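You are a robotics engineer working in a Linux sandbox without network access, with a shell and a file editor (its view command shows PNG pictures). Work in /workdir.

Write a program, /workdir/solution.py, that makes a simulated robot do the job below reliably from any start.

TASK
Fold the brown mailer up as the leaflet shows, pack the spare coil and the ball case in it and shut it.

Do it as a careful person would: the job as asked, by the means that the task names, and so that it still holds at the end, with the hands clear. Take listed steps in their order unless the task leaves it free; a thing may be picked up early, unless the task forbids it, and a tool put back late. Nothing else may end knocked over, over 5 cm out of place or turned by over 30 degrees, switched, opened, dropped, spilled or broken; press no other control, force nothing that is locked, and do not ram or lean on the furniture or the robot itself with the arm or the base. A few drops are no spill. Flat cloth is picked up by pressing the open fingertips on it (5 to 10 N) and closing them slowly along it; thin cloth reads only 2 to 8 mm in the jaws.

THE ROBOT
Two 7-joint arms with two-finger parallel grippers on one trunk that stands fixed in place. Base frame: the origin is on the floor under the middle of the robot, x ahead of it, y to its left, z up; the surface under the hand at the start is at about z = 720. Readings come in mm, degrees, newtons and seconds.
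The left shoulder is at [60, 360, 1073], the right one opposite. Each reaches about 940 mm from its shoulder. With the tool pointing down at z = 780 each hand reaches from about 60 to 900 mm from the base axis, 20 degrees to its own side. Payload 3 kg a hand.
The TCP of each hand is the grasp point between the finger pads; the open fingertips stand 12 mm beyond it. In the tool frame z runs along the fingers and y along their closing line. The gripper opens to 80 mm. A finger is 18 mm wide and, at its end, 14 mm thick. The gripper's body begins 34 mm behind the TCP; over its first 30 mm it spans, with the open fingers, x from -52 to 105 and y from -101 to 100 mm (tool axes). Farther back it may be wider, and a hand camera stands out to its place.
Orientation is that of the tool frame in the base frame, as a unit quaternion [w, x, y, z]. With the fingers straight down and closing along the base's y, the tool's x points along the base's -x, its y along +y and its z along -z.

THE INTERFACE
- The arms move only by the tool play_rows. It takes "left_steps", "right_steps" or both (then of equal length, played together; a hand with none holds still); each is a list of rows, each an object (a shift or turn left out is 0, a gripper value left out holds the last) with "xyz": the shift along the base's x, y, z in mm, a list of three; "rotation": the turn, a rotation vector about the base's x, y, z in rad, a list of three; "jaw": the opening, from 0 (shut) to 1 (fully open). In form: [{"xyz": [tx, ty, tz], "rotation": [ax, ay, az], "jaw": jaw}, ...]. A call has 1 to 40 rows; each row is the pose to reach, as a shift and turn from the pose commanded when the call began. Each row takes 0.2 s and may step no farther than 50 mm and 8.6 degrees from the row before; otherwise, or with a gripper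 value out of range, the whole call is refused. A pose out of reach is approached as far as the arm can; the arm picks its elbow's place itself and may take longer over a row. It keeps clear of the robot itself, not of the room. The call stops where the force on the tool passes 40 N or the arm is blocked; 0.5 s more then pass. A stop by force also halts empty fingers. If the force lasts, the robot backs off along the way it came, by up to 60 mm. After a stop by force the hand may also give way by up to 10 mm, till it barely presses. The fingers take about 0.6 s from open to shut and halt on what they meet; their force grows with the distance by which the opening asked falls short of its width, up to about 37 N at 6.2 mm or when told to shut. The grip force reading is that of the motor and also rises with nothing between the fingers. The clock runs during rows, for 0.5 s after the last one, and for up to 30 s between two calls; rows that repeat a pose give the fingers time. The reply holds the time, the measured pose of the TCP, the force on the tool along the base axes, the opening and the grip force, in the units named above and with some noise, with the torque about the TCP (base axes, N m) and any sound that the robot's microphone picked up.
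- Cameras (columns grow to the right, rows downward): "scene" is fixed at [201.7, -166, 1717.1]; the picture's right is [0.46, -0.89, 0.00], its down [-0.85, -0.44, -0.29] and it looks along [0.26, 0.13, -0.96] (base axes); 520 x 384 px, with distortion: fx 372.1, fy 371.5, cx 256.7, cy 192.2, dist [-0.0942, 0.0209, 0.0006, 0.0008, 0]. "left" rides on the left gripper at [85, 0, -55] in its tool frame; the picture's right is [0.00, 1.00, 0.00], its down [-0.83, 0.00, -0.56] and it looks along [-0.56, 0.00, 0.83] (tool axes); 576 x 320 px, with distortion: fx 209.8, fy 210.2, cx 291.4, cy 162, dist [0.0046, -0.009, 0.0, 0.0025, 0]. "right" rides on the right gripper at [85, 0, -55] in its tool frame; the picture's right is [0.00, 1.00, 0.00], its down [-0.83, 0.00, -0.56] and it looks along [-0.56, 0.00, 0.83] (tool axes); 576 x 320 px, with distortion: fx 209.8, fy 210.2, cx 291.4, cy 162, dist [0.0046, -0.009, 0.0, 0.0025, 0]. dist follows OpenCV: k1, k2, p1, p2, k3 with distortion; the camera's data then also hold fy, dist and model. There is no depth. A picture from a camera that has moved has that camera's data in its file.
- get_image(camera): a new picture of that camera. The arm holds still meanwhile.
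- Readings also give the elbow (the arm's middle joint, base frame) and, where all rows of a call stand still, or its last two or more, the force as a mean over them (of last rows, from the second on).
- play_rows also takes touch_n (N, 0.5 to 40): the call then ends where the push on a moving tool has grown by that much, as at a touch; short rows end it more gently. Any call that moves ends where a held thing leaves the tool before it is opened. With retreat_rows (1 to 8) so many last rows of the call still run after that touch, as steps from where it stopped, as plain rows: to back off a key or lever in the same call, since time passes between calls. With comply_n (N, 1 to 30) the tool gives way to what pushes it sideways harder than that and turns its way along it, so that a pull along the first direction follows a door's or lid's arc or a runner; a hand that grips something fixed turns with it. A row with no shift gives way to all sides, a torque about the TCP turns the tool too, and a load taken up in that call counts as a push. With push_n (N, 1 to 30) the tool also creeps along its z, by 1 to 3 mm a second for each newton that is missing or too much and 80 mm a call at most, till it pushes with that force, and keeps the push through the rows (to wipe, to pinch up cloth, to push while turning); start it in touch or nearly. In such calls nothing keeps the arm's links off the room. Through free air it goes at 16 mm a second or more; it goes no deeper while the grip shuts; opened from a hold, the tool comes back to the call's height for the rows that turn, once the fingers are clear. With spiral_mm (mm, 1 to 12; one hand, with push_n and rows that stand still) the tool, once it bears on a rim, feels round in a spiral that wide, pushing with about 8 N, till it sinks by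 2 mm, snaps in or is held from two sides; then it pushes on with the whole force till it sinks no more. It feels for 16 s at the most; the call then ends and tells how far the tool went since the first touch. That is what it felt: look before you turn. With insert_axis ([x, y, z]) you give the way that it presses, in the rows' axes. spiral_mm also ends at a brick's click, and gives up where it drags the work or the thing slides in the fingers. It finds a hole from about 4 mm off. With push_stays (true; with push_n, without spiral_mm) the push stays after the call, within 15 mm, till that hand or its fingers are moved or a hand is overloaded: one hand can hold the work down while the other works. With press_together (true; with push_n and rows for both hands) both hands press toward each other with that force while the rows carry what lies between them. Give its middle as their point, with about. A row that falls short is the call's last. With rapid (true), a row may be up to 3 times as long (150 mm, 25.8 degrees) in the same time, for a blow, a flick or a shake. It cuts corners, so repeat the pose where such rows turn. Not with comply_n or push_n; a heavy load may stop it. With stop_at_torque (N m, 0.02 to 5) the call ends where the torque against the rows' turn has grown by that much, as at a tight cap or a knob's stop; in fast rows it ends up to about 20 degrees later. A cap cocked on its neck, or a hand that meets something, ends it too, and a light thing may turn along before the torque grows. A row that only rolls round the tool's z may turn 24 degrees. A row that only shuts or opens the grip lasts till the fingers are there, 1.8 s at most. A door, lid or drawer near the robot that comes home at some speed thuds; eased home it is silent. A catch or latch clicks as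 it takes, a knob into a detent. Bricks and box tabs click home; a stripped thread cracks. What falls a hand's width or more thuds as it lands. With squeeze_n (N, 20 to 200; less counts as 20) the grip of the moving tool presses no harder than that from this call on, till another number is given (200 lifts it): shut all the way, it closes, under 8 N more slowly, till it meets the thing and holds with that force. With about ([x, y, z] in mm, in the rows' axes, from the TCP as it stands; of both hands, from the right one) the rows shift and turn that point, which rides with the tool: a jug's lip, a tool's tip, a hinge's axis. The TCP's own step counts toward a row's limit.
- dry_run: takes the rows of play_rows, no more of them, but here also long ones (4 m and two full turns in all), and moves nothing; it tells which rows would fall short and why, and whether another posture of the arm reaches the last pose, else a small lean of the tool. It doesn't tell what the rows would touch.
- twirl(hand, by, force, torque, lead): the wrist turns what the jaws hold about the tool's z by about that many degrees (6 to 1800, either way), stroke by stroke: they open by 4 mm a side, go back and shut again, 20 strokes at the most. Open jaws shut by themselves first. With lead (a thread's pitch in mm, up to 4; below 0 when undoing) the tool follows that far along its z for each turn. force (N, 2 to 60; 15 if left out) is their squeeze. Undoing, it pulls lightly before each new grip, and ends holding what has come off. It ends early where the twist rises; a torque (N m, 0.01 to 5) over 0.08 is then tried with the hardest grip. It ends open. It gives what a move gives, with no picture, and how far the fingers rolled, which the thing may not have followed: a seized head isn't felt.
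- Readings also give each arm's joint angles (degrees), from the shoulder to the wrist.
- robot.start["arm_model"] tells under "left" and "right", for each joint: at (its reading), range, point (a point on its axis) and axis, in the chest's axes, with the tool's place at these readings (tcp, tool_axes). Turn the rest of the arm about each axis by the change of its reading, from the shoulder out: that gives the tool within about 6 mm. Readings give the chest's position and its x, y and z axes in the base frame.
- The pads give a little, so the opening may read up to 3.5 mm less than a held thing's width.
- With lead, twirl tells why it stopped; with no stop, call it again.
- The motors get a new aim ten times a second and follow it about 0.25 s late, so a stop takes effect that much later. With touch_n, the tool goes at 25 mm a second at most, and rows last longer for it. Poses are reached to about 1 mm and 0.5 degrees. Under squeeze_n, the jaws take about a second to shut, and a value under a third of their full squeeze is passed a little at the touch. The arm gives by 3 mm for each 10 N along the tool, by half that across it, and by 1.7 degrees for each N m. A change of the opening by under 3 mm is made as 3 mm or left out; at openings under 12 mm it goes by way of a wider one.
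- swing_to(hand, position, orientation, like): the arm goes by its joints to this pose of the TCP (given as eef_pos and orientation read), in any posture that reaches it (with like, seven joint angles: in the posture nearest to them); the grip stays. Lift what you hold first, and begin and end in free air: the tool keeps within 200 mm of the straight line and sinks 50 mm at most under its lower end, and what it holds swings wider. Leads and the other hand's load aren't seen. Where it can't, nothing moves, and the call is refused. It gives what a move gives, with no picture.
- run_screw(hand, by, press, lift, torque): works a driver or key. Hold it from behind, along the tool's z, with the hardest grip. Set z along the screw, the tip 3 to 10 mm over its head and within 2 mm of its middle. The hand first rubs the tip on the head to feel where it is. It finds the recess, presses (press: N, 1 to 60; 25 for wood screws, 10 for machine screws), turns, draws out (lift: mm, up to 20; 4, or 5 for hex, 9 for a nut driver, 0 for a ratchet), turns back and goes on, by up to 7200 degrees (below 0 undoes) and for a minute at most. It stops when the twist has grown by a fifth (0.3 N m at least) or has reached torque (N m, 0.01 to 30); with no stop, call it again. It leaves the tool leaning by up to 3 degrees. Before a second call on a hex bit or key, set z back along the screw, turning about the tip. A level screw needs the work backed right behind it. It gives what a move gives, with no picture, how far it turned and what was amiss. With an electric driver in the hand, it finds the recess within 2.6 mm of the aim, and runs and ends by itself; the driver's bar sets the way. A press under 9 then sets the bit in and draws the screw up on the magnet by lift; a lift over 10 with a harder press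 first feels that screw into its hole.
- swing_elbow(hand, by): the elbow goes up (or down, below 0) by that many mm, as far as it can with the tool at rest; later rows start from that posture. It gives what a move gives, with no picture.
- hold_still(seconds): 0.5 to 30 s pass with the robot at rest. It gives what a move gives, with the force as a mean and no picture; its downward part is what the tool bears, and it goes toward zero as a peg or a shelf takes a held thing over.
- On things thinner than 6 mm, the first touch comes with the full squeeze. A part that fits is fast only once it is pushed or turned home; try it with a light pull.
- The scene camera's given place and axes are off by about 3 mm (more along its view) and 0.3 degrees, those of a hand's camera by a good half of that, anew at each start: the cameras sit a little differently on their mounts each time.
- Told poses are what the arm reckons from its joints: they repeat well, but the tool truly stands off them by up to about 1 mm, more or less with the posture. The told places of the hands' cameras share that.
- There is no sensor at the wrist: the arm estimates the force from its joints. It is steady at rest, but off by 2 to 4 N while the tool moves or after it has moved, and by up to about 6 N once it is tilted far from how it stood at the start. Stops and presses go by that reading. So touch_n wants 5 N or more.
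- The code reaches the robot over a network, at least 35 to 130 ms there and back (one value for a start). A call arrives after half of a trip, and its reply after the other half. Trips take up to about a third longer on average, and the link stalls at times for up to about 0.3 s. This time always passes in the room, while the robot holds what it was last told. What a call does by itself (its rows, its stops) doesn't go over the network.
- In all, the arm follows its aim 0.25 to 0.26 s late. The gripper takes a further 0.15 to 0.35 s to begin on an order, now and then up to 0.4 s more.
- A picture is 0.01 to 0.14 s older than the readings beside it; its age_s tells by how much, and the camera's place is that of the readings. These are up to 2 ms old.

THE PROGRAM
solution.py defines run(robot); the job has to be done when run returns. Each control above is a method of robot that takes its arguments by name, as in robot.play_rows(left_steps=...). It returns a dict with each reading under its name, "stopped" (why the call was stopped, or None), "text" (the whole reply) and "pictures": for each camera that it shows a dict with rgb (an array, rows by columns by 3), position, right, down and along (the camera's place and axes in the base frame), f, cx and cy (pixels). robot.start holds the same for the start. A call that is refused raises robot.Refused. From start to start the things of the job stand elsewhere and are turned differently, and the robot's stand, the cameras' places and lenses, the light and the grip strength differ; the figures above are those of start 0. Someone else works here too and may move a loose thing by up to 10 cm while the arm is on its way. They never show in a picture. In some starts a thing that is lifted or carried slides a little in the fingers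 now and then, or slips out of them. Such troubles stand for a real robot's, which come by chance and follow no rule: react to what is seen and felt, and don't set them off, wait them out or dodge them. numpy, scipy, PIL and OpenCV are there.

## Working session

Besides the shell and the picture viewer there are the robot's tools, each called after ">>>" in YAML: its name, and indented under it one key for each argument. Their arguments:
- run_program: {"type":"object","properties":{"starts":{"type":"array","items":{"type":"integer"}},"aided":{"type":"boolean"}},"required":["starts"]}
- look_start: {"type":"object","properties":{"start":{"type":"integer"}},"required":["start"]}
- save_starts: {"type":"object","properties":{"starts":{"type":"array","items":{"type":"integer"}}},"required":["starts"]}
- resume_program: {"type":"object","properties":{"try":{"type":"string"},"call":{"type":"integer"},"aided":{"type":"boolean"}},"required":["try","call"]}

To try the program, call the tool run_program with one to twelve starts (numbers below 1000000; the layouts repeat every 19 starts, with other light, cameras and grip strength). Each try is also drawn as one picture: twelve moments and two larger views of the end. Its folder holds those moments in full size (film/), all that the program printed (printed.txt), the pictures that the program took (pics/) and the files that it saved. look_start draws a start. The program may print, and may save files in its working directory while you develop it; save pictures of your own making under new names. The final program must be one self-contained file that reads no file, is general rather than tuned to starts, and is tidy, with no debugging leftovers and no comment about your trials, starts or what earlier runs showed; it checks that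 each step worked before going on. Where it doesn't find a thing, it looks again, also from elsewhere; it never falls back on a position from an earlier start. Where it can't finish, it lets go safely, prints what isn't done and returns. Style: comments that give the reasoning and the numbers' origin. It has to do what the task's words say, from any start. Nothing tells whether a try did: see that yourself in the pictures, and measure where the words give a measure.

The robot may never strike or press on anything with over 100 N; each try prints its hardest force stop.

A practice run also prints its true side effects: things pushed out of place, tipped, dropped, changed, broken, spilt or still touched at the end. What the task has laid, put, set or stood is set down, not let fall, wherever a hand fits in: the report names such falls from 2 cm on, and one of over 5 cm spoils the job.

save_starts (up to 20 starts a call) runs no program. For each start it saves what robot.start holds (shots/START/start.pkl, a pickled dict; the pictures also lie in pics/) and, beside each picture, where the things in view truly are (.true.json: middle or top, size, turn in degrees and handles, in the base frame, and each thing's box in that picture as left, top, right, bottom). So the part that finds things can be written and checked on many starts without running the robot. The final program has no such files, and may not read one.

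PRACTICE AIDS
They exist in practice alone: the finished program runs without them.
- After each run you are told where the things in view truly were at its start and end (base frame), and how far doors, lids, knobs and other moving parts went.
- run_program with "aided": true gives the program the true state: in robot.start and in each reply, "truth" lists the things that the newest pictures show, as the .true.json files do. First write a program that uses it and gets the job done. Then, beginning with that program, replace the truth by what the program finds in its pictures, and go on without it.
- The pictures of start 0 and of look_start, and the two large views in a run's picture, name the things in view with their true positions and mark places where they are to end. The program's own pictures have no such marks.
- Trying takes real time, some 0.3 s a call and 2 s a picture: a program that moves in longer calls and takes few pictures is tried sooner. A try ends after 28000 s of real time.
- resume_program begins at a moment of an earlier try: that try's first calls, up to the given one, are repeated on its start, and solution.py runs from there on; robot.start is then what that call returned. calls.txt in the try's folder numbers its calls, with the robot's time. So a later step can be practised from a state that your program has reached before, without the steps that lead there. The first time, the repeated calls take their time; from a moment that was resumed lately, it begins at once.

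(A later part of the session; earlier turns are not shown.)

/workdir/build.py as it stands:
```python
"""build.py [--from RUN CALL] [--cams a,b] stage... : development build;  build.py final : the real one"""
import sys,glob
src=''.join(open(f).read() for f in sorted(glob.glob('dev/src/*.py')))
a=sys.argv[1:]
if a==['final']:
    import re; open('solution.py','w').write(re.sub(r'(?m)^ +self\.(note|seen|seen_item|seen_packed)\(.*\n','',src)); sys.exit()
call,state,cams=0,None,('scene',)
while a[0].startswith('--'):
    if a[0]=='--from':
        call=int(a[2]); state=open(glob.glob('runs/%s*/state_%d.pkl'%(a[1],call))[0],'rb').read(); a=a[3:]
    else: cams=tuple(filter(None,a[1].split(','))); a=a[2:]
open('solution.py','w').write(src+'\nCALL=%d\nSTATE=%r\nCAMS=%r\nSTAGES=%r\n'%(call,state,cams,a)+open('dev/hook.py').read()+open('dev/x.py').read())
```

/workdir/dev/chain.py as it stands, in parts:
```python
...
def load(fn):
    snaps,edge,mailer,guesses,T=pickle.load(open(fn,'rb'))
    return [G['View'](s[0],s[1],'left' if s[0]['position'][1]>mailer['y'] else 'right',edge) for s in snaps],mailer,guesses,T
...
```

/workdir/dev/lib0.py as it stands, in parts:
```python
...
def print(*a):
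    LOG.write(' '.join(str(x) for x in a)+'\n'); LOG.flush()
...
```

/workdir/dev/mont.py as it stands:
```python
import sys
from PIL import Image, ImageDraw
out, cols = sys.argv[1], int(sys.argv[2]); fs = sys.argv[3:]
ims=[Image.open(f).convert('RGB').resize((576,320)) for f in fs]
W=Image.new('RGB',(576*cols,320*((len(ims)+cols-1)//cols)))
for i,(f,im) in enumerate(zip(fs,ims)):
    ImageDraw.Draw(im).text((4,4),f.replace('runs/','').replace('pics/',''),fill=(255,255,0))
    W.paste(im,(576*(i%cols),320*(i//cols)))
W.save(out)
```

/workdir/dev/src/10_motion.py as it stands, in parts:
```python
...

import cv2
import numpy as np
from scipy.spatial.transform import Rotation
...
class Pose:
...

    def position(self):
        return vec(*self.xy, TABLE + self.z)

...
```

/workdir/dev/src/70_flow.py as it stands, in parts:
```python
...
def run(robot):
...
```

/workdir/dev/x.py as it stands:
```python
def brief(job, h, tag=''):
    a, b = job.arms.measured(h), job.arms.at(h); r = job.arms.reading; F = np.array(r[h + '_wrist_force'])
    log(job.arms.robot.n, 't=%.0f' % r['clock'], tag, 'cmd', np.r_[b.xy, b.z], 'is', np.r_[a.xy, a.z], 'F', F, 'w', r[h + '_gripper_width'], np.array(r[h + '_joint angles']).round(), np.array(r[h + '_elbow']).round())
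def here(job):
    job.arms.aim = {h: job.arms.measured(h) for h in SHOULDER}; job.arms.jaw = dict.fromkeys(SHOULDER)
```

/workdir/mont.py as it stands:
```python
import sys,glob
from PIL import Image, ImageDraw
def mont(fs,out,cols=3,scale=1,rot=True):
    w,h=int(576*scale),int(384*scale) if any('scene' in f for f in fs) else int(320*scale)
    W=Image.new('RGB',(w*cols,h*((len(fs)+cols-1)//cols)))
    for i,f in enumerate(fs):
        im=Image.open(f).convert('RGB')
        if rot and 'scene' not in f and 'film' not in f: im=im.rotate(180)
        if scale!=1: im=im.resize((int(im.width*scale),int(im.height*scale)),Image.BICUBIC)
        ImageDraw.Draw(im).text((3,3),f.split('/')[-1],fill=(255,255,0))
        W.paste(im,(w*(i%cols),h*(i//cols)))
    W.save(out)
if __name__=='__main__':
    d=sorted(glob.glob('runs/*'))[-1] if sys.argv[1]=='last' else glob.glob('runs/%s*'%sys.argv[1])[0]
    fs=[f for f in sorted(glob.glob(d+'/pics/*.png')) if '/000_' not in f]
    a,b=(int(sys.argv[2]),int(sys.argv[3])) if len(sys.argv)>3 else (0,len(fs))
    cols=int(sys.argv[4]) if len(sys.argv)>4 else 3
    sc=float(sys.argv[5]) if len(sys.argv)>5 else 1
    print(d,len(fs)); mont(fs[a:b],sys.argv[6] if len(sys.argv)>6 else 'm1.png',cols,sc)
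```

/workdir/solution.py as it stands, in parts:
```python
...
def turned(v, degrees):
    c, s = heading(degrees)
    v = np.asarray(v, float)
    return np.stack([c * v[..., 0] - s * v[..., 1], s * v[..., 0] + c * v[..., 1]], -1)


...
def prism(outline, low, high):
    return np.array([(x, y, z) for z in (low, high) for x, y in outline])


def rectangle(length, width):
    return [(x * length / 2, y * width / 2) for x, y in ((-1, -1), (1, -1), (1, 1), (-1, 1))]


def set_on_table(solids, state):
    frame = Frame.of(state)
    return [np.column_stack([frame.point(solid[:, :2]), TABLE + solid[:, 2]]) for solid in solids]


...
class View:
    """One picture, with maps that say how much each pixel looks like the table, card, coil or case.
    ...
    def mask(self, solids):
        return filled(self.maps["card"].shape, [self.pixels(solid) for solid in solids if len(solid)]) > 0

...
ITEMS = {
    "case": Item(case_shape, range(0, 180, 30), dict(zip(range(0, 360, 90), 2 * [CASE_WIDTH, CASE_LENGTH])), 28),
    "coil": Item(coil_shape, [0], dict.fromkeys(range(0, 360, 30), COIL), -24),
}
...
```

>>> run_program:
  starts: [113,114,115,116,117,118]

```text
start 113: the program ran to its end; ended at 935 s after 431 calls; force stops 2, the hardest at 40 N; side effects: none; picture: runs/091_start113/film.png
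truly, at the start (base frame, mm): brown mailer middle [485.0, 96.0, 721.0], turned 116.0 degrees; spare coil middle [576.0, 362.0, 729.0], turned -66.0 degrees; brown mailer inside top [482.0, 94.0, 723.0], turned 116.0 degrees; ball case middle [702.0, -296.0, 729.0], turned 25.0 degrees; brown mailer left inner wall middle [566.0, -72.0, 721.0], turned to 0.0 degrees (shut 90.0, open 0.0); brown mailer left wall top middle [552.0, -42.0, 721.0], turned to 0.0 degrees (shut 90.0, open 0.0); brown mailer left outer wall middle [537.0, -12.0, 721.0], turned to -0.0 degrees (shut 90.0, open 0.0); brown mailer left back ear middle [459.0, -37.0, 721.0], turned to 0.0 degrees (shut 90.0, open 0.0); brown mailer right front ear middle [512.0, 228.0, 721.0], turned to -0.0 degrees (shut 90.0, open 0.0); brown mailer right inner wall middle [405.0, 263.0, 721.0], turned to 0.0 degrees (shut 90.0, open 0.0); brown mailer left lid wing middle [380.0, -65.0, 721.0], turned to 0.0 degrees (shut 90.0, open 0.0); brown mailer right wall top middle [419.0, 233.0, 721.0], turned to 0.0 degrees (shut 90.0, open 0.0); brown mailer left front ear middle [606.0, 34.0, 721.0], turned to -0.0 degrees (shut 90.0, open 0.0); brown mailer right outer wall middle [434.0, 203.0, 721.0], turned to 0.0 degrees (shut 90.0, open 0.0); brown mailer back wall middle [411.0, 59.0, 721.0], turned to -0.0 degrees (shut 90.0, open 0.0); brown mailer front wall middle [560.0, 132.0, 721.0], turned to 0.0 degrees (shut 90.0, open 0.0)
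truly, at the end (base frame, mm): brown mailer left wall top middle [513.0, 111.0, 783.0], turned to 87.9 degrees (shut 90.0, open 0.0); brown mailer right wall top middle [509.0, -60.0, 783.0], turned to 88.4 degrees (shut 90.0, open 0.0); brown mailer left outer wall middle [513.0, 114.0, 752.0], turned to 89.5 degrees (shut 90.0, open 0.0); brown mailer right outer wall middle [509.0, -63.0, 752.0], turned to 89.5 degrees (shut 90.0, open 0.0); brown mailer left lid wing middle [514.0, 102.0, 758.0], turned to 91.7 degrees (shut 90.0, open 0.0); brown mailer right lid wing middle [511.0, -51.0, 758.0], turned to 91.1 degrees (shut 90.0, open 0.0); brown mailer left inner wall middle [513.0, 107.0, 753.0], turned to 91.4 degrees (shut 90.0, open 0.0); brown mailer right inner wall middle [509.0, -56.0, 753.0], turned to 90.9 degrees (shut 90.0, open 0.0); brown mailer lid middle [512.0, 26.0, 780.0], turned to 91.5 degrees (shut 90.0, open 0.0); brown mailer back wall middle [563.0, 24.0, 752.0], turned to 91.1 degrees (shut 90.0, open 0.0); brown mailer front wall middle [458.0, 27.0, 752.0], turned to 89.3 degrees (shut 90.0, open 0.0)
truly, parts that move: brown mailer left inner wall turns from 90 (shut) to 0 (open) degrees: 0 at the start, 0 to 133.4 on the way, 91.4 at the end; brown mailer left wall top turns from 90 (shut) to 0 (open) degrees: 0 at the start, -1 to 90 on the way, 87.9 at the end; brown mailer left outer wall turns from 90 (shut) to 0 (open) degrees: -0 at the start, -1.7 to 90.5 on the way, 89.5 at the end; brown mailer left back ear turns from 90 (shut) to 0 (open) degrees: 0 at the start, 0 to 145.9 on the way, 89.5 at the end; brown mailer right front ear turns from 90 (shut) to 0 (open) degrees: -0 at the start, -32.7 to 143.4 on the way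, 89.5 at the end; brown mailer right inner wall turns from 90 (shut) to 0 (open) degrees: 0 at the start, 0 to 136.8 on the way, 90.9 at the end; brown mailer left lid wing turns from 90 (shut) to 0 (open) degrees: 0 at the start, 0 to 154.1 on the way, 91.7 at the end; brown mailer right wall top turns from 90 (shut) to 0 (open) degrees: 0 at the start, -0.6 to 90.2 on the way, 88.4 at the end
The mailer is folded, packed and shut.

start 114: the program ran to its end; ended at 903 s after 433 calls; force stops 1, the hardest at 40 N; side effects: none; picture: runs/091_start114/film.png
truly, at the start (base frame, mm): brown mailer middle [381.0, -62.0, 721.0], turned -98.0 degrees; spare coil middle [616.0, 227.0, 729.0], turned 70.0 degrees; brown mailer inside top [385.0, -62.0, 723.0], turned -98.0 degrees; ball case middle [493.0, -387.0, 729.0], turned -76.0 degrees; brown mailer right inner wall middle [356.0, -246.0, 721.0], turned to 0.0 degrees (shut 90.0, open 0.0); brown mailer right wall top middle [361.0, -213.0, 721.0], turned to 0.0 degrees (shut 90.0, open 0.0); brown mailer right back ear middle [447.0, -179.0, 721.0], turned to 0.0 degrees (shut 90.0, open 0.0); brown mailer right outer wall middle [365.0, -180.0, 721.0], turned to -0.0 degrees (shut 90.0, open 0.0); brown mailer right lid wing middle [531.0, -182.0, 721.0], turned to 0.0 degrees (shut 90.0, open 0.0); leaflet middle [806.0, -38.0, 853.0], turned -97.0 degrees; brown mailer right front ear middle [286.0, -158.0, 721.0], turned to -0.0 degrees (shut 90.0, open 0.0); brown mailer left lid wing middle [557.0, 15.0, 721.0], turned to 0.0 degrees (shut 90.0, open 0.0); brown mailer back wall middle [463.0, -72.0, 721.0], turned to -0.0 degrees (shut 90.0, open 0.0); brown mailer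 lid middle [544.0, -83.0, 721.0], turned to -0.0 degrees (shut 90.0, open 0.0); brown mailer left back ear middle [476.0, 35.0, 721.0], turned to 0.0 degrees (shut 90.0, open 0.0); brown mailer tuck flap middle [621.0, -93.0, 721.0], turned to -0.0 degrees (shut 90.0, open 0.0)
truly, at the end (base frame, mm): brown mailer right wall top middle [479.0, -60.0, 783.0], turned to 89.6 degrees (shut 90.0, open 0.0); brown mailer left wall top middle [484.0, 110.0, 783.0], turned to 88.7 degrees (shut 90.0, open 0.0); brown mailer right outer wall middle [479.0, -64.0, 752.0], turned to 89.5 degrees (shut 90.0, open 0.0); brown mailer left outer wall middle [484.0, 113.0, 752.0], turned to 89.5 degrees (shut 90.0, open 0.0); brown mailer right lid wing middle [480.0, -51.0, 758.0], turned to 92.5 degrees (shut 90.0, open 0.0); brown mailer left lid wing middle [485.0, 101.0, 758.0], turned to 91.7 degrees (shut 90.0, open 0.0); brown mailer right inner wall middle [479.0, -56.0, 753.0], turned to 89.7 degrees (shut 90.0, open 0.0); brown mailer left inner wall middle [484.0, 106.0, 753.0], turned to 90.6 degrees (shut 90.0, open 0.0); brown mailer lid middle [482.0, 25.0, 780.0], turned to 91.5 degrees (shut 90.0, open 0.0); brown mailer back wall middle [533.0, 23.0, 752.0], turned to 91.1 degrees (shut 90.0, open 0.0); brown mailer front wall middle [428.0, 27.0, 752.0], turned to 89.3 degrees (shut 90.0, open 0.0); leaflet middle [806.0, -38.0, 853.0], turned -97.0 degrees
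truly, parts that move: brown mailer right inner wall turns from 90 (shut) to 0 (open) degrees: 0 at the start, 0 to 137.5 on the way, 89.7 at the end; brown mailer right wall top turns from 90 (shut) to 0 (open) degrees: 0 at the start, -0.5 to 91.1 on the way, 89.6 at the end; brown mailer right back ear turns from 90 (shut) to 0 (open) degrees: 0 at the start, 0 to 146.2 on the way, 89.5 at the end; brown mailer right outer wall turns from 90 (shut) to 0 (open) degrees: -0 at the start, -0.2 to 90.5 on the way, 89.5 at the end; brown mailer right lid wing turns from 90 (shut) to 0 (open) degrees: 0 at the start, 0 to 155.4 on the way, 92.5 at the end; brown mailer right front ear turns from 90 (shut) to 0 (open) degrees: -0 at the start, -37.7 to 142.3 on the way, 89.4 at the end; brown mailer left lid wing turns from 90 (shut) to 0 (open) degrees: 0 at the start, 0 to 154.5 on the way, 91.7 at the end; brown mailer back wall turns from 90 (shut) to 0 (open) degrees: -0 at the start, -0 to 91.3 on the way, 91.1 at the end
The mailer is folded, packed and shut.

start 115: the program ran to its end; ended at 913 s after 432 calls; force stops 0; side effects: none; picture: runs/091_start115/film.png
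truly, at the start (base frame, mm): brown mailer middle [446.0, 64.0, 721.0], turned -103.0 degrees; spare coil middle [523.0, 398.0, 729.0], turned 75.0 degrees; brown mailer inside top [450.0, 64.0, 723.0], turned -103.0 degrees; ball case middle [646.0, -158.0, 729.0], turned 46.0 degrees; brown mailer right back ear middle [501.0, -59.0, 721.0], turned to 0.0 degrees (shut 90.0, open 0.0); brown mailer right lid wing middle [584.0, -70.0, 721.0], turned to 0.0 degrees (shut 90.0, open 0.0); brown mailer right wall top middle [411.0, -84.0, 721.0], turned to 0.0 degrees (shut 90.0, open 0.0); brown mailer right outer wall middle [419.0, -51.0, 721.0], turned to -0.0 degrees (shut 90.0, open 0.0); brown mailer right inner wall middle [404.0, -117.0, 721.0], turned to 0.0 degrees (shut 90.0, open 0.0); brown mailer left inner wall middle [488.0, 246.0, 721.0], turned to 0.0 degrees (shut 90.0, open 0.0); brown mailer back wall middle [527.0, 46.0, 721.0], turned to -0.0 degrees (shut 90.0, open 0.0); brown mailer lid middle [606.0, 27.0, 721.0], turned to -0.0 degrees (shut 90.0, open 0.0); brown mailer left wall top middle [480.0, 213.0, 721.0], turned to 0.0 degrees (shut 90.0, open 0.0); brown mailer left back ear middle [550.0, 151.0, 721.0], turned to 0.0 degrees (shut 90.0, open 0.0); brown mailer right front ear middle [342.0, -22.0, 721.0], turned to -0.0 degrees (shut 90.0, open 0.0); brown mailer left outer wall middle [473.0, 180.0, 721.0], turned to -0.0 degrees (shut 90.0, open 0.0)
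truly, at the end (base frame, mm): brown mailer left wall top middle [521.0, 113.0, 783.0], turned to 88.5 degrees (shut 90.0, open 0.0); brown mailer right wall top middle [512.0, -57.0, 783.0], turned to 89.7 degrees (shut 90.0, open 0.0); brown mailer left outer wall middle [521.0, 117.0, 752.0], turned to 89.5 degrees (shut 90.0, open 0.0); brown mailer right outer wall middle [512.0, -60.0, 752.0], turned to 89.5 degrees (shut 90.0, open 0.0); brown mailer left lid wing middle [522.0, 104.0, 758.0], turned to 91.8 degrees (shut 90.0, open 0.0); brown mailer right lid wing middle [514.0, -48.0, 758.0], turned to 91.8 degrees (shut 90.0, open 0.0); brown mailer left inner wall middle [521.0, 109.0, 753.0], turned to 90.8 degrees (shut 90.0, open 0.0); brown mailer right inner wall middle [512.0, -53.0, 753.0], turned to 89.6 degrees (shut 90.0, open 0.0); brown mailer lid middle [517.0, 28.0, 780.0], turned to 91.5 degrees (shut 90.0, open 0.0); brown mailer back wall middle [568.0, 25.0, 752.0], turned to 91.1 degrees (shut 90.0, open 0.0); brown mailer front wall middle [464.0, 31.0, 752.0], turned to 89.3 degrees (shut 90.0, open 0.0)
truly, parts that move: brown mailer right back ear turns from 90 (shut) to 0 (open) degrees: 0 at the start, 0 to 147.2 on the way, 89.5 at the end; brown mailer right lid wing turns from 90 (shut) to 0 (open) degrees: 0 at the start, 0 to 154.6 on the way, 91.8 at the end; brown mailer right wall top turns from 90 (shut) to 0 (open) degrees: 0 at the start, -0.7 to 91.1 on the way, 89.7 at the end; brown mailer right outer wall turns from 90 (shut) to 0 (open) degrees: -0 at the start, -0.2 to 90.5 on the way, 89.5 at the end; brown mailer right inner wall turns from 90 (shut) to 0 (open) degrees: 0 at the start, 0 to 137.6 on the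 way, 89.6 at the end; brown mailer left inner wall turns from 90 (shut) to 0 (open) degrees: 0 at the start, 0 to 132.2 on the way, 90.8 at the end; brown mailer back wall turns from 90 (shut) to 0 (open) degrees: -0 at the start, -0 to 91.3 on the way, 91.1 at the end; brown mailer lid turns from 90 (shut) to 0 (open) degrees: -0 at the start, -4.2 to 91.5 on the way, 91.5 at the end
The mailer is folded, packed and shut.

start 116: the program ran to its end; ended at 975 s after 476 calls; force stops 1, the hardest at 40 N; side effects: none; picture: runs/091_start116/film.png
truly, at the start (base frame, mm): brown mailer middle [567.0, -53.0, 721.0], turned 11.0 degrees; spare coil middle [656.0, 315.0, 729.0], turned -148.0 degrees; brown mailer inside top [566.0, -49.0, 723.0], turned 11.0 degrees; ball case middle [467.0, -215.0, 729.0], turned 171.0 degrees; brown mailer left front ear middle [476.0, -153.0, 721.0], turned to -0.0 degrees (shut 90.0, open 0.0); brown mailer front wall middle [582.0, -134.0, 721.0], turned to 0.0 degrees (shut 90.0, open 0.0); brown mailer tuck flap middle [523.0, 185.0, 721.0], turned to -0.0 degrees (shut 90.0, open 0.0); brown mailer right lid wing middle [634.0, 127.0, 721.0], turned to 0.0 degrees (shut 90.0, open 0.0); brown mailer lid middle [537.0, 109.0, 721.0], turned to -0.0 degrees (shut 90.0, open 0.0); brown mailer left outer wall middle [450.0, -74.0, 721.0], turned to -0.0 degrees (shut 90.0, open 0.0); brown mailer left wall top middle [417.0, -81.0, 721.0], turned to 0.0 degrees (shut 90.0, open 0.0); brown mailer left inner wall middle [384.0, -87.0, 721.0], turned to 0.0 degrees (shut 90.0, open 0.0); brown mailer right back ear middle [658.0, 47.0, 721.0], turned to 0.0 degrees (shut 90.0, open 0.0);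 brown mailer back wall middle [552.0, 29.0, 721.0], turned to -0.0 degrees (shut 90.0, open 0.0); brown mailer left lid wing middle [439.0, 91.0, 721.0], turned to 0.0 degrees (shut 90.0, open 0.0); brown mailer right front ear middle [688.0, -113.0, 721.0], turned to -0.0 degrees (shut 90.0, open 0.0)
truly, at the end (base frame, mm): brown mailer right wall top middle [520.0, -61.0, 783.0], turned to 89.0 degrees (shut 90.0, open 0.0); brown mailer left wall top middle [527.0, 109.0, 783.0], turned to 88.3 degrees (shut 90.0, open 0.0); brown mailer right outer wall middle [520.0, -65.0, 752.0], turned to 89.5 degrees (shut 90.0, open 0.0); brown mailer left outer wall middle [527.0, 112.0, 752.0], turned to 89.5 degrees (shut 90.0, open 0.0); brown mailer left lid wing middle [528.0, 100.0, 758.0], turned to 90.7 degrees (shut 90.0, open 0.0); brown mailer right lid wing middle [522.0, -52.0, 758.0], turned to 92.1 degrees (shut 90.0, open 0.0); brown mailer right inner wall middle [520.0, -58.0, 753.0], turned to 90.4 degrees (shut 90.0, open 0.0); brown mailer left inner wall middle [527.0, 105.0, 753.0], turned to 91.0 degrees (shut 90.0, open 0.0); brown mailer lid middle [524.0, 24.0, 780.0], turned to 91.5 degrees (shut 90.0, open 0.0); brown mailer front wall middle [471.0, 26.0, 752.0], turned to 89.3 degrees (shut 90.0, open 0.0); brown mailer back wall middle [575.0, 22.0, 752.0], turned to 91.1 degrees (shut 90.0, open 0.0)
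truly, parts that move: brown mailer left front ear turns from 90 (shut) to 0 (open) degrees: -0 at the start, -39.6 to 142.9 on the way, 89.4 at the end; brown mailer front wall turns from 90 (shut) to 0 (open) degrees: 0 at the start, 0 to 149.7 on the way, 89.3 at the end; brown mailer tuck flap turns from 90 (shut) to 0 (open) degrees: -0 at the start, -8.3 to 115.1 on the way, 88.1 at the end; brown mailer right lid wing turns from 90 (shut) to 0 (open) degrees: 0 at the start, 0 to 154.8 on the way, 92.1 at the end; brown mailer lid turns from 90 (shut) to 0 (open) degrees: -0 at the start, -4.2 to 91.5 on the way, 91.5 at the end; brown mailer left outer wall turns from 90 (shut) to 0 (open) degrees: -0 at the start, -2.8 to 90.5 on the way, 89.5 at the end; brown mailer left wall top turns from 90 (shut) to 0 (open) degrees: 0 at the start, -0.1 to 90.2 on the way, 88.3 at the end; brown mailer left inner wall turns from 90 (shut) to 0 (open) degrees: 0 at the start, 0 to 131.4 on the way, 91 at the end
Trouble: the flap slipped off the finger.
Trouble: the flap slipped off the finger.
The mailer is folded, packed and shut.

start 117: the program ran to its end; ended at 987 s after 476 calls; force stops 2, the hardest at 40 N; side effects: none; picture: runs/091_start117/film.png
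truly, at the start (base frame, mm): brown mailer middle [471.0, -26.0, 721.0], turned 53.0 degrees; spare coil middle [541.0, 336.0, 729.0], turned 53.0 degrees; brown mailer inside top [468.0, -24.0, 723.0], turned 53.0 degrees; ball case middle [444.0, -322.0, 729.0], turned -93.0 degrees; brown mailer left front ear middle [471.0, -162.0, 721.0], turned to -0.0 degrees (shut 90.0, open 0.0); brown mailer right inner wall middle [584.0, 122.0, 721.0], turned to 0.0 degrees (shut 90.0, open 0.0); brown mailer front wall middle [537.0, -77.0, 721.0], turned to 0.0 degrees (shut 90.0, open 0.0); brown mailer right wall top middle [564.0, 95.0, 721.0], turned to 0.0 degrees (shut 90.0, open 0.0); filament spool middle [820.0, -415.0, 752.0], turned -90.0 degrees; brown mailer right back ear middle [472.0, 109.0, 721.0], turned to 0.0 degrees (shut 90.0, open 0.0); brown mailer left inner wall middle [359.0, -174.0, 721.0], turned to 0.0 degrees (shut 90.0, open 0.0); brown mailer left wall top middle [379.0, -148.0, 721.0], turned to 0.0 degrees (shut 90.0, open 0.0); brown mailer right outer wall middle [544.0, 68.0, 721.0], turned to -0.0 degrees (shut 90.0, open 0.0); brown mailer left outer wall middle [399.0, -121.0, 721.0], turned to -0.0 degrees (shut 90.0, open 0.0); leaflet middle [808.0, 68.0, 853.0], turned -94.0 degrees; brown mailer right lid wing middle [401.0, 153.0, 721.0], turned to 0.0 degrees (shut 90.0, open 0.0)
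truly, at the end (base frame, mm): brown mailer middle [496.0, 27.0, 721.0], turned -91.0 degrees; brown mailer left wall top middle [498.0, 112.0, 783.0], turned to 88.3 degrees (shut 90.0, open 0.0); brown mailer right wall top middle [495.0, -58.0, 783.0], turned to 88.1 degrees (shut 90.0, open 0.0); brown mailer left outer wall middle [498.0, 116.0, 752.0], turned to 89.5 degrees (shut 90.0, open 0.0); brown mailer left lid wing middle [499.0, 103.0, 758.0], turned to 92.4 degrees (shut 90.0, open 0.0); brown mailer right outer wall middle [495.0, -61.0, 752.0], turned to 89.5 degrees (shut 90.0, open 0.0); brown mailer right lid wing middle [496.0, -49.0, 758.0], turned to 91.5 degrees (shut 90.0, open 0.0); brown mailer left inner wall middle [498.0, 109.0, 753.0], turned to 91.0 degrees (shut 90.0, open 0.0); brown mailer right inner wall middle [495.0, -54.0, 753.0], turned to 91.2 degrees (shut 90.0, open 0.0); brown mailer lid middle [497.0, 27.0, 780.0], turned to 91.5 degrees (shut 90.0, open 0.0); brown mailer back wall middle [548.0, 26.0, 752.0], turned to 91.1 degrees (shut 90.0, open 0.0); brown mailer front wall middle [444.0, 28.0, 752.0], turned to 89.3 degrees (shut 90.0, open 0.0); leaflet middle [808.0, 68.0, 853.0], turned -94.0 degrees
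truly, parts that move: brown mailer left front ear turns from 90 (shut) to 0 (open) degrees: -0 at the start, -36.9 to 142.4 on the way, 89.4 at the end; brown mailer right inner wall turns from 90 (shut) to 0 (open) degrees: 0 at the start, 0 to 136.6 on the way, 91.2 at the end; brown mailer front wall turns from 90 (shut) to 0 (open) degrees: 0 at the start, 0 to 149 on the way, 89.3 at the end; brown mailer right wall top turns from 90 (shut) to 0 (open) degrees: 0 at the start, -0.6 to 89.7 on the way, 88.1 at the end; brown mailer right back ear turns from 90 (shut) to 0 (open) degrees: 0 at the start, 0 to 145.1 on the way, 89.5 at the end; brown mailer left inner wall turns from 90 (shut) to 0 (open) degrees: 0 at the start, 0 to 134 on the way, 91 at the end; brown mailer left wall top turns from 90 (shut) to 0 (open) degrees: 0 at the start, -0.8 to 90.2 on the way, 88.3 at the end; brown mailer right outer wall turns from 90 (shut) to 0 (open) degrees: -0 at the start, -1.8 to 90.5 on the way, 89.5 at the end
Trouble: the case is not between the fingers.
Trouble: stopped in row 4 (left hand): the held thing left the tool; the commanded pose is now the measured one.
The mailer is folded, packed and shut.

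start 118: the program ran to its end; ended at 1007 s after 467 calls; force stops 3, the hardest at 40 N; side effects: none; picture: runs/091_start118/film.png
truly, at the start (base frame, mm): brown mailer middle [593.0, 95.0, 721.0], turned 88.0 degrees; spare coil middle [722.0, 269.0, 729.0], turned 142.0 degrees; brown mailer inside top [589.0, 96.0, 723.0], turned 88.0 degrees; ball case middle [458.0, -235.0, 729.0], turned -19.0 degrees; brown mailer left inner wall middle [586.0, -91.0, 721.0], turned to 0.0 degrees (shut 90.0, open 0.0); brown mailer left wall top middle [587.0, -57.0, 721.0], turned to 0.0 degrees (shut 90.0, open 0.0); brown mailer left front ear middle [671.0, -16.0, 721.0], turned to -0.0 degrees (shut 90.0, open 0.0); leaflet middle [874.0, -23.0, 853.0], turned -89.0 degrees; brown mailer left outer wall middle [589.0, -24.0, 721.0], turned to -0.0 degrees (shut 90.0, open 0.0); brown mailer right back ear middle [516.0, 206.0, 721.0], turned to 0.0 degrees (shut 90.0, open 0.0); brown mailer right lid wing middle [433.0, 201.0, 721.0], turned to 0.0 degrees (shut 90.0, open 0.0); brown mailer right inner wall middle [601.0, 281.0, 721.0], turned to 0.0 degrees (shut 90.0, open 0.0); brown mailer right wall top middle [599.0, 248.0, 721.0], turned to 0.0 degrees (shut 90.0, open 0.0); brown mailer right outer wall middle [598.0, 214.0, 721.0], turned to -0.0 degrees (shut 90.0, open 0.0); brown mailer left back ear middle [507.0, -9.0, 721.0], turned to 0.0 degrees (shut 90.0, open 0.0); brown mailer front wall middle [676.0, 92.0, 721.0], turned to 0.0 degrees (shut 90.0, open 0.0)
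truly, at the end (base frame, mm): brown mailer right wall top middle [505.0, -58.0, 783.0], turned to 88.5 degrees (shut 90.0, open 0.0); brown mailer left wall top middle [511.0, 112.0, 783.0], turned to 88.0 degrees (shut 90.0, open 0.0); brown mailer right outer wall middle [505.0, -62.0, 752.0], turned to 89.5 degrees (shut 90.0, open 0.0); brown mailer left outer wall middle [511.0, 115.0, 752.0], turned to 89.5 degrees (shut 90.0, open 0.0); brown mailer right lid wing middle [507.0, -49.0, 758.0], turned to 92.3 degrees (shut 90.0, open 0.0); brown mailer left lid wing middle [512.0, 103.0, 758.0], turned to 91.0 degrees (shut 90.0, open 0.0); brown mailer right inner wall middle [505.0, -54.0, 753.0], turned to 90.8 degrees (shut 90.0, open 0.0); brown mailer left inner wall middle [511.0, 108.0, 753.0], turned to 91.3 degrees (shut 90.0, open 0.0); brown mailer lid middle [508.0, 27.0, 780.0], turned to 91.5 degrees (shut 90.0, open 0.0); brown mailer back wall middle [560.0, 25.0, 752.0], turned to 91.1 degrees (shut 90.0, open 0.0); brown mailer front wall middle [455.0, 29.0, 752.0], turned to 89.3 degrees (shut 90.0, open 0.0)
truly, parts that move: brown mailer left inner wall turns from 90 (shut) to 0 (open) degrees: 0 at the start, 0 to 133.2 on the way, 91.3 at the end; brown mailer left wall top turns from 90 (shut) to 0 (open) degrees: 0 at the start, -0.9 to 90.1 on the way, 88 at the end; brown mailer left front ear turns from 90 (shut) to 0 (open) degrees: -0 at the start, -29.6 to 143 on the way, 89.4 at the end; brown mailer left outer wall turns from 90 (shut) to 0 (open) degrees: -0 at the start, -3.6 to 90.5 on the way, 89.5 at the end; brown mailer right back ear turns from 90 (shut) to 0 (open) degrees: 0 at the start, 0 to 146.1 on the way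, 89.5 at the end; brown mailer right lid wing turns from 90 (shut) to 0 (open) degrees: 0 at the start, 0 to 154.9 on the way, 92.3 at the end; brown mailer right inner wall turns from 90 (shut) to 0 (open) degrees: 0 at the start, 0 to 138.2 on the way, 90.8 at the end; brown mailer right wall top turns from 90 (shut) to 0 (open) degrees: 0 at the start, -0.6 to 90.3 on the way, 88.5 at the end
The mailer is folded, packed and shut.
```

```bash
cd /workdir; cat > dev/packed.py <<'E'
import sys, glob, json, subprocess
# the last picture that the left camera took from over the box (is_packed), per try
fs=[]
for d in sys.argv[2:]:
    best=None
    for j in sorted(glob.glob(d+'/pics/*_left.json')):
        c=json.load(open(j))
        c=c.get('camera',c)
        p=c['position']
        if abs(p[2]-965)<6 and abs(p[1]-25)<30: best=j.replace('.json','.png')
    print(d,best); fs.append(best)
subprocess.run(['python3','dev/mont.py',sys.argv[1],'3']+[f for f in fs if f])
E
python3 dev/packed.py /tmp/m1.png runs/090_start*
```

```text
runs/090_start106 runs/090_start106/pics/421_left.png
runs/090_start107 runs/090_start107/pics/425_left.png
runs/090_start108 runs/090_start108/pics/418_left.png
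runs/090_start109 runs/090_start109/pics/418_left.png
runs/090_start110 runs/090_start110/pics/419_left.png
runs/090_start111 runs/090_start111/pics/428_left.png
runs/090_start112 runs/090_start112/pics/403_left.png
```

```bash
cd /workdir; python3 dev/packed.py /tmp/m1.png runs/090_start* runs/091_start*; python3 - <<'E'
from PIL import Image
im=Image.open('/tmp/m1.png'); im.resize((im.width*3//4,im.height*3//4)).save('/tmp/m1s.png')
import glob
# the last picture of each try, cropped
fs=[sorted(glob.glob(d+'/pics/*_left.png'))[-1] for d in sorted(glob.glob('runs/089_start*')+glob.glob('runs/09[01]_start*'))]
from PIL import ImageDraw
W=Image.new('RGB',(300*5,240*4))
for i,f in enumerate(fs):
    im=Image.open(f).convert('RGB').crop((170,120,370,280)).resize((300,240),Image.BICUBIC)
    ImageDraw.Draw(im).text((4,4),f.split('/')[1],fill=(255,255,0)); W.paste(im,(300*(i%5),240*(i//5)))
W.save('/tmp/m3.png')
E
ls runs/091_start117/pics/*.png | sed 's/.*\///' | tr '\n' ' '
```

```text
runs/090_start106 runs/090_start106/pics/421_left.png
runs/090_start107 runs/090_start107/pics/425_left.png
runs/090_start108 runs/090_start108/pics/418_left.png
runs/090_start109 runs/090_start109/pics/418_left.png
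runs/090_start110 runs/090_start110/pics/419_left.png
runs/090_start111 runs/090_start111/pics/428_left.png
runs/090_start112 runs/090_start112/pics/403_left.png
runs/091_start113 runs/091_start113/pics/405_left.png
runs/091_start114 runs/091_start114/pics/404_left.png
runs/091_start115 runs/091_start115/pics/402_left.png
runs/091_start116 runs/091_start116/pics/452_left.png
runs/091_start117 runs/091_start117/pics/449_left.png
runs/091_start118 runs/091_start118/pics/441_left.png
000_left.png 000_right.png 000_scene.png 002_left.png 003_right.png 006_left.png 007_right.png 021_left.png 022_right.png 035_left.png 036_right.png 037_left.png 038_right.png 060_left.png 061_right.png 086_left.png 087_right.png 122_left.png 123_right.png 148_left.png 149_right.png 175_left.png 176_right.png 194_left.png 195_right.png 213_left.png 214_right.png 236_left.png 248_left.png 291_left.png 301_left.png 302_right.png 307_right.png 350_right.png 359_left.png 360_right.png 362_right.png 371_left.png 372_right.png 374_left.png 380_left.png 381_right.png 383_left.png 384_right.png 386_right.png 399_left.png 400_right.png 403_left.png 408_left.png 418_left.png 419_right.png 421_left.png 426_left.png 427_right.png 429_left.png 430_right.png 432_left.png 446_left.png 447_right.png 449_left.png 457_left.png 474_left.png 475_right.png 480_right.png 497_left.png 498_right.png 513_left.png 514_right.png 527_left.png 528_right.png 
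```

View /tmp/m1s.png

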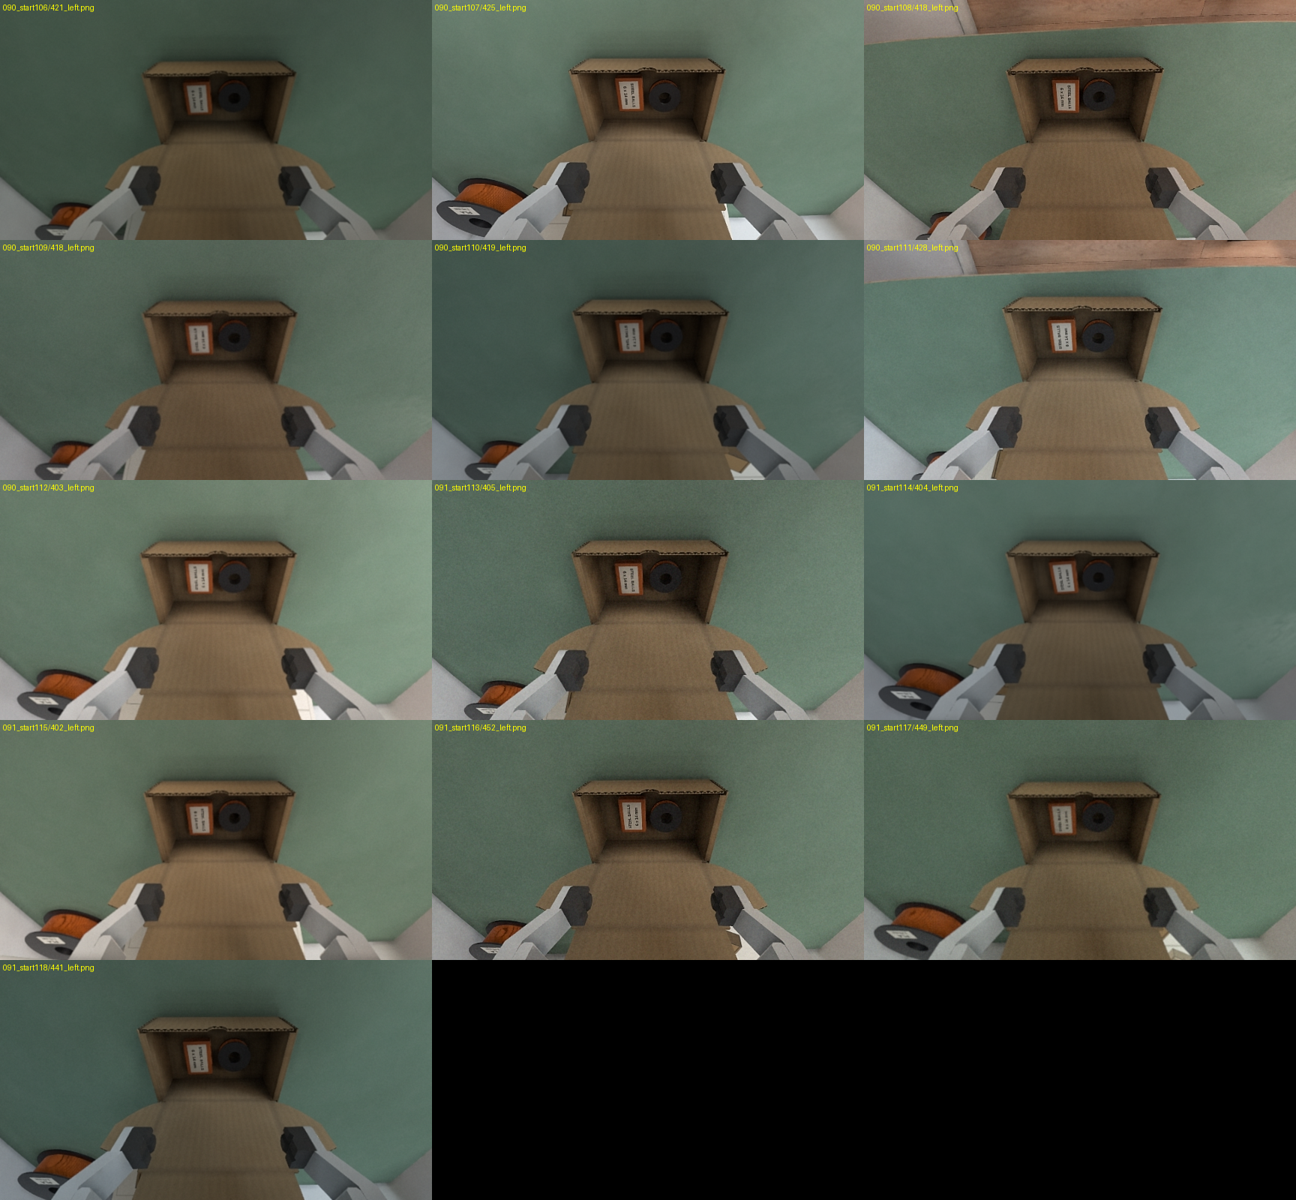

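View /tmp/m3.png

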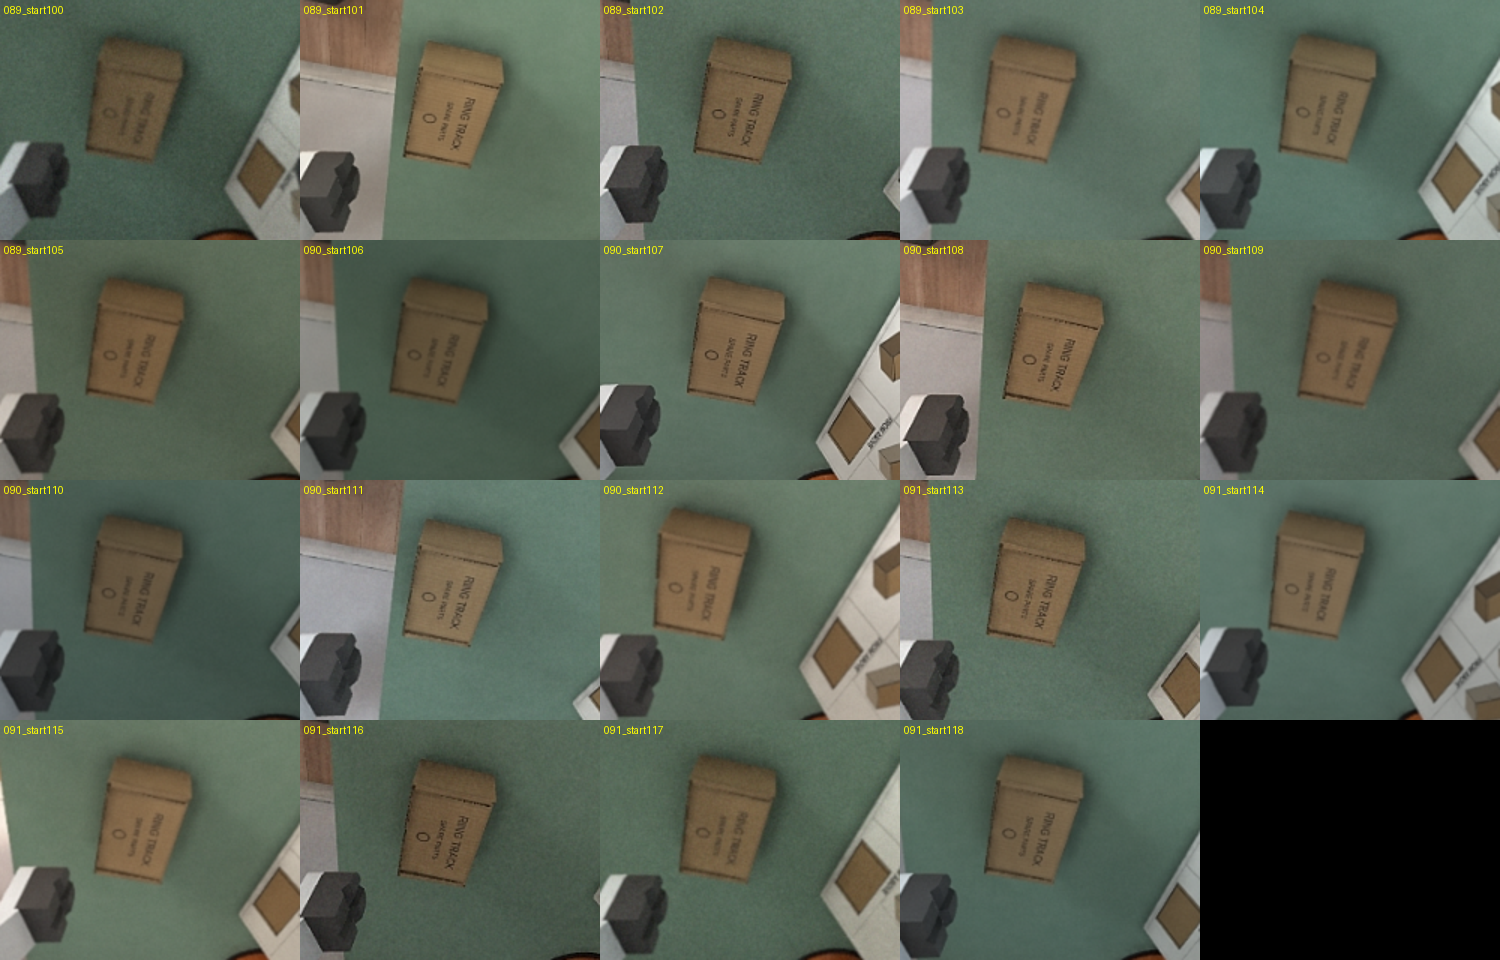

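```bash
cd /workdir; cp solution.py dev/solution_19of19.py; cat runs/091_start118/pics/441_left.json | head -c 900; echo; cat > dev/share.py <<'E'
import sys, glob, json, numpy as np
from PIL import Image
sys.path.insert(0,'/workdir')
import solution as S
for d in sorted(glob.glob('runs/089_start*')+glob.glob('runs/09[01]_start*')):
    out=[]
    for j in sorted(glob.glob(d+'/pics/*_left.json')):
        c=json.load(open(j)); c=c.get('camera',c); p=np.array(c['position'])
        if not(abs(p[2]-965)<6 and abs(p[1]-25)<30): continue
        pic={k:(np.array(v) if isinstance(v,list) else v) for k,v in c.items()}
        pic['rgb']=np.array(Image.open(j.replace('.json','.png')).convert('RGB'))
        down=np.array(c['down']); yaw=np.degrees(np.arctan2(down[1],down[0]))-90
        xy=p[:2]+S.turned((0,110),yaw)
        st={'x':xy[0],'y':xy[1],'yaw':yaw}
        v=S.View(pic,[],'left')
        row=[]
        for x in (-37,41):
            o=np.array(S.rectangle(78,96))+(x,0)
            m=v.mask(S.set_on_table([S.prism(o,0,18)],st))
            row+= ['%.2f'%(v.maps[n][m].sum()/v.mask(S.ITEMS[n].shape(st)).sum()) for n in ('coil','case')]
        out.append('/'.join(row))
    print(d[5:],*out)
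E
echo 'coil half: coil/case share, case half: coil/case share'; python3 dev/share.py
```

```text
{"position": [397.5, 30.7, 964.0], "right": [0.0252, 0.9997, -0.0022], "down": [0.8255, -0.0196, 0.564], "along": [0.5638, -0.016, -0.8257], "f": 209.8, "cx": 291.4, "cy": 162.0, "fy": 210.2, "dist": [0.0046, -0.009, 0.0, 0.0025, 0], "model": "radial", "age_s": 0.03}
coil half: coil/case share, case half: coil/case share
089_start100 0.00/0.10/0.00/0.65 0.63/0.33/0.00/0.63
089_start101 0.00/0.04/0.00/0.78 0.69/0.13/0.00/0.79
089_start102 0.00/0.08/0.00/0.71 0.00/0.06/0.00/0.72 0.66/0.22/0.00/0.75
089_start103 0.00/0.00/0.00/0.56 0.70/0.12/0.00/0.59
089_start104 0.00/0.02/0.00/0.55 0.71/0.17/0.00/0.59
089_start105 0.00/0.05/0.00/0.71 0.00/0.04/0.00/0.73 0.67/0.23/0.00/0.77
090_start106 0.00/0.07/0.00/0.65 0.69/0.28/0.00/0.66
090_start107 0.00/0.09/0.00/0.61 0.66/0.16/0.00/0.59
090_start108 0.00/0.02/0.01/0.70 0.70/0.17/0.01/0.77
090_start109 0.00/0.00/0.00/0.67 0.70/0.14/0.00/0.70
090_start110 0.00/0.07/0.00/0.81 0.72/0.30/0.00/0.85
090_start111 0.00/0.00/0.01/0.69 0.73/0.11/0.00/0.69
090_start112 0.00/0.01/0.00/0.72 0.71/0.13/0.00/0.72
091_start113 0.00/0.05/0.00/0.79 0.68/0.19/0.00/0.83
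091_start114 0.00/0.01/0.00/0.57 0.73/0.13/0.00/0.60
091_start115 0.00/0.02/0.00/0.51 0.66/0.21/0.00/0.58
091_start116 0.00/0.03/0.01/0.75 0.66/0.23/0.00/0.78
091_start117 0.00/0.03/0.00/0.00 0.00/0.02/0.00/0.65 0.00/0.03/0.00/0.62 0.67/0.19/0.00/0.64
091_start118 0.00/0.05/0.00/0.76 0.70/0.24/0.00/0.84
```

```bash
cd /workdir; python3 - <<'E'
s=open('dev/share.py').read()
s=s.replace("""            row+= ['%.2f'%(v.maps[n][m].sum()/v.mask(S.ITEMS[n].shape(st)).sum()) for n in ('coil','case')]""",
"""            import cv2
            row+= ['%.2f'%(v.maps['case'][m & (cv2.blur(v.maps['coil'],(k,k))<t)].sum()/v.mask(S.ITEMS['case'].shape(st)).sum()) for k,t in ((15,0.05),(21,0.05),(25,0.1))]""")
s=s.replace("print(d[5:],*out)","print(d[5:],out[0],out[-1])")
open('dev/share2.py','w').write(s)
E
python3 dev/share2.py
```

```text
089_start100 0.10/0.10/0.10/0.65/0.65/0.65 0.19/0.17/0.17/0.62/0.61/0.62
089_start101 0.04/0.04/0.04/0.78/0.78/0.78 0.04/0.04/0.04/0.78/0.76/0.76
089_start102 0.08/0.08/0.08/0.71/0.71/0.71 0.09/0.08/0.09/0.71/0.67/0.68
089_start103 0.00/0.00/0.00/0.56/0.56/0.56 0.01/0.01/0.01/0.59/0.58/0.58
089_start104 0.02/0.02/0.02/0.55/0.55/0.55 0.04/0.03/0.03/0.55/0.50/0.51
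089_start105 0.05/0.05/0.05/0.71/0.71/0.71 0.10/0.08/0.08/0.75/0.73/0.74
090_start106 0.07/0.07/0.07/0.65/0.65/0.65 0.14/0.12/0.13/0.65/0.63/0.63
090_start107 0.09/0.09/0.09/0.61/0.61/0.61 0.05/0.04/0.04/0.58/0.55/0.55
090_start108 0.02/0.02/0.02/0.70/0.70/0.70 0.03/0.03/0.03/0.72/0.67/0.67
090_start109 0.00/0.00/0.00/0.67/0.67/0.67 0.02/0.01/0.01/0.69/0.66/0.67
090_start110 0.07/0.07/0.07/0.81/0.81/0.81 0.13/0.12/0.12/0.82/0.80/0.80
090_start111 0.00/0.00/0.00/0.69/0.69/0.69 0.01/0.01/0.01/0.69/0.67/0.67
090_start112 0.01/0.01/0.01/0.72/0.72/0.72 0.01/0.00/0.00/0.72/0.69/0.69
091_start113 0.05/0.05/0.05/0.79/0.79/0.79 0.06/0.05/0.05/0.81/0.78/0.79
091_start114 0.01/0.01/0.01/0.57/0.57/0.57 0.02/0.02/0.02/0.58/0.55/0.55
091_start115 0.02/0.02/0.02/0.51/0.51/0.51 0.06/0.05/0.05/0.55/0.53/0.53
091_start116 0.03/0.03/0.03/0.75/0.75/0.75 0.09/0.08/0.08/0.73/0.70/0.70
091_start117 0.03/0.03/0.03/0.00/0.00/0.00 0.06/0.04/0.04/0.64/0.62/0.63
091_start118 0.05/0.05/0.05/0.76/0.76/0.76 0.10/0.09/0.09/0.81/0.78/0.79
```

```bash
cd /workdir; python3 build.py final; cmp solution.py dev/solution_19of19.py && echo same; grep -l "def is_packed" dev/src/*; grep -l "def put_in" dev/src/*; grep -l "self.laid_out, self.retries" dev/src/*; grep -l "^ITEMS" dev/src/*; grep -n is_packed -r dev/src build.py
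```

```text
same
dev/src/60_shut.py
dev/src/70_flow.py
dev/src/40_look.py
dev/src/40_look.py
dev/src/70_flow.py:124:            if self.is_packed(name):
dev/src/60_shut.py:40:    def is_packed(self, name):
```

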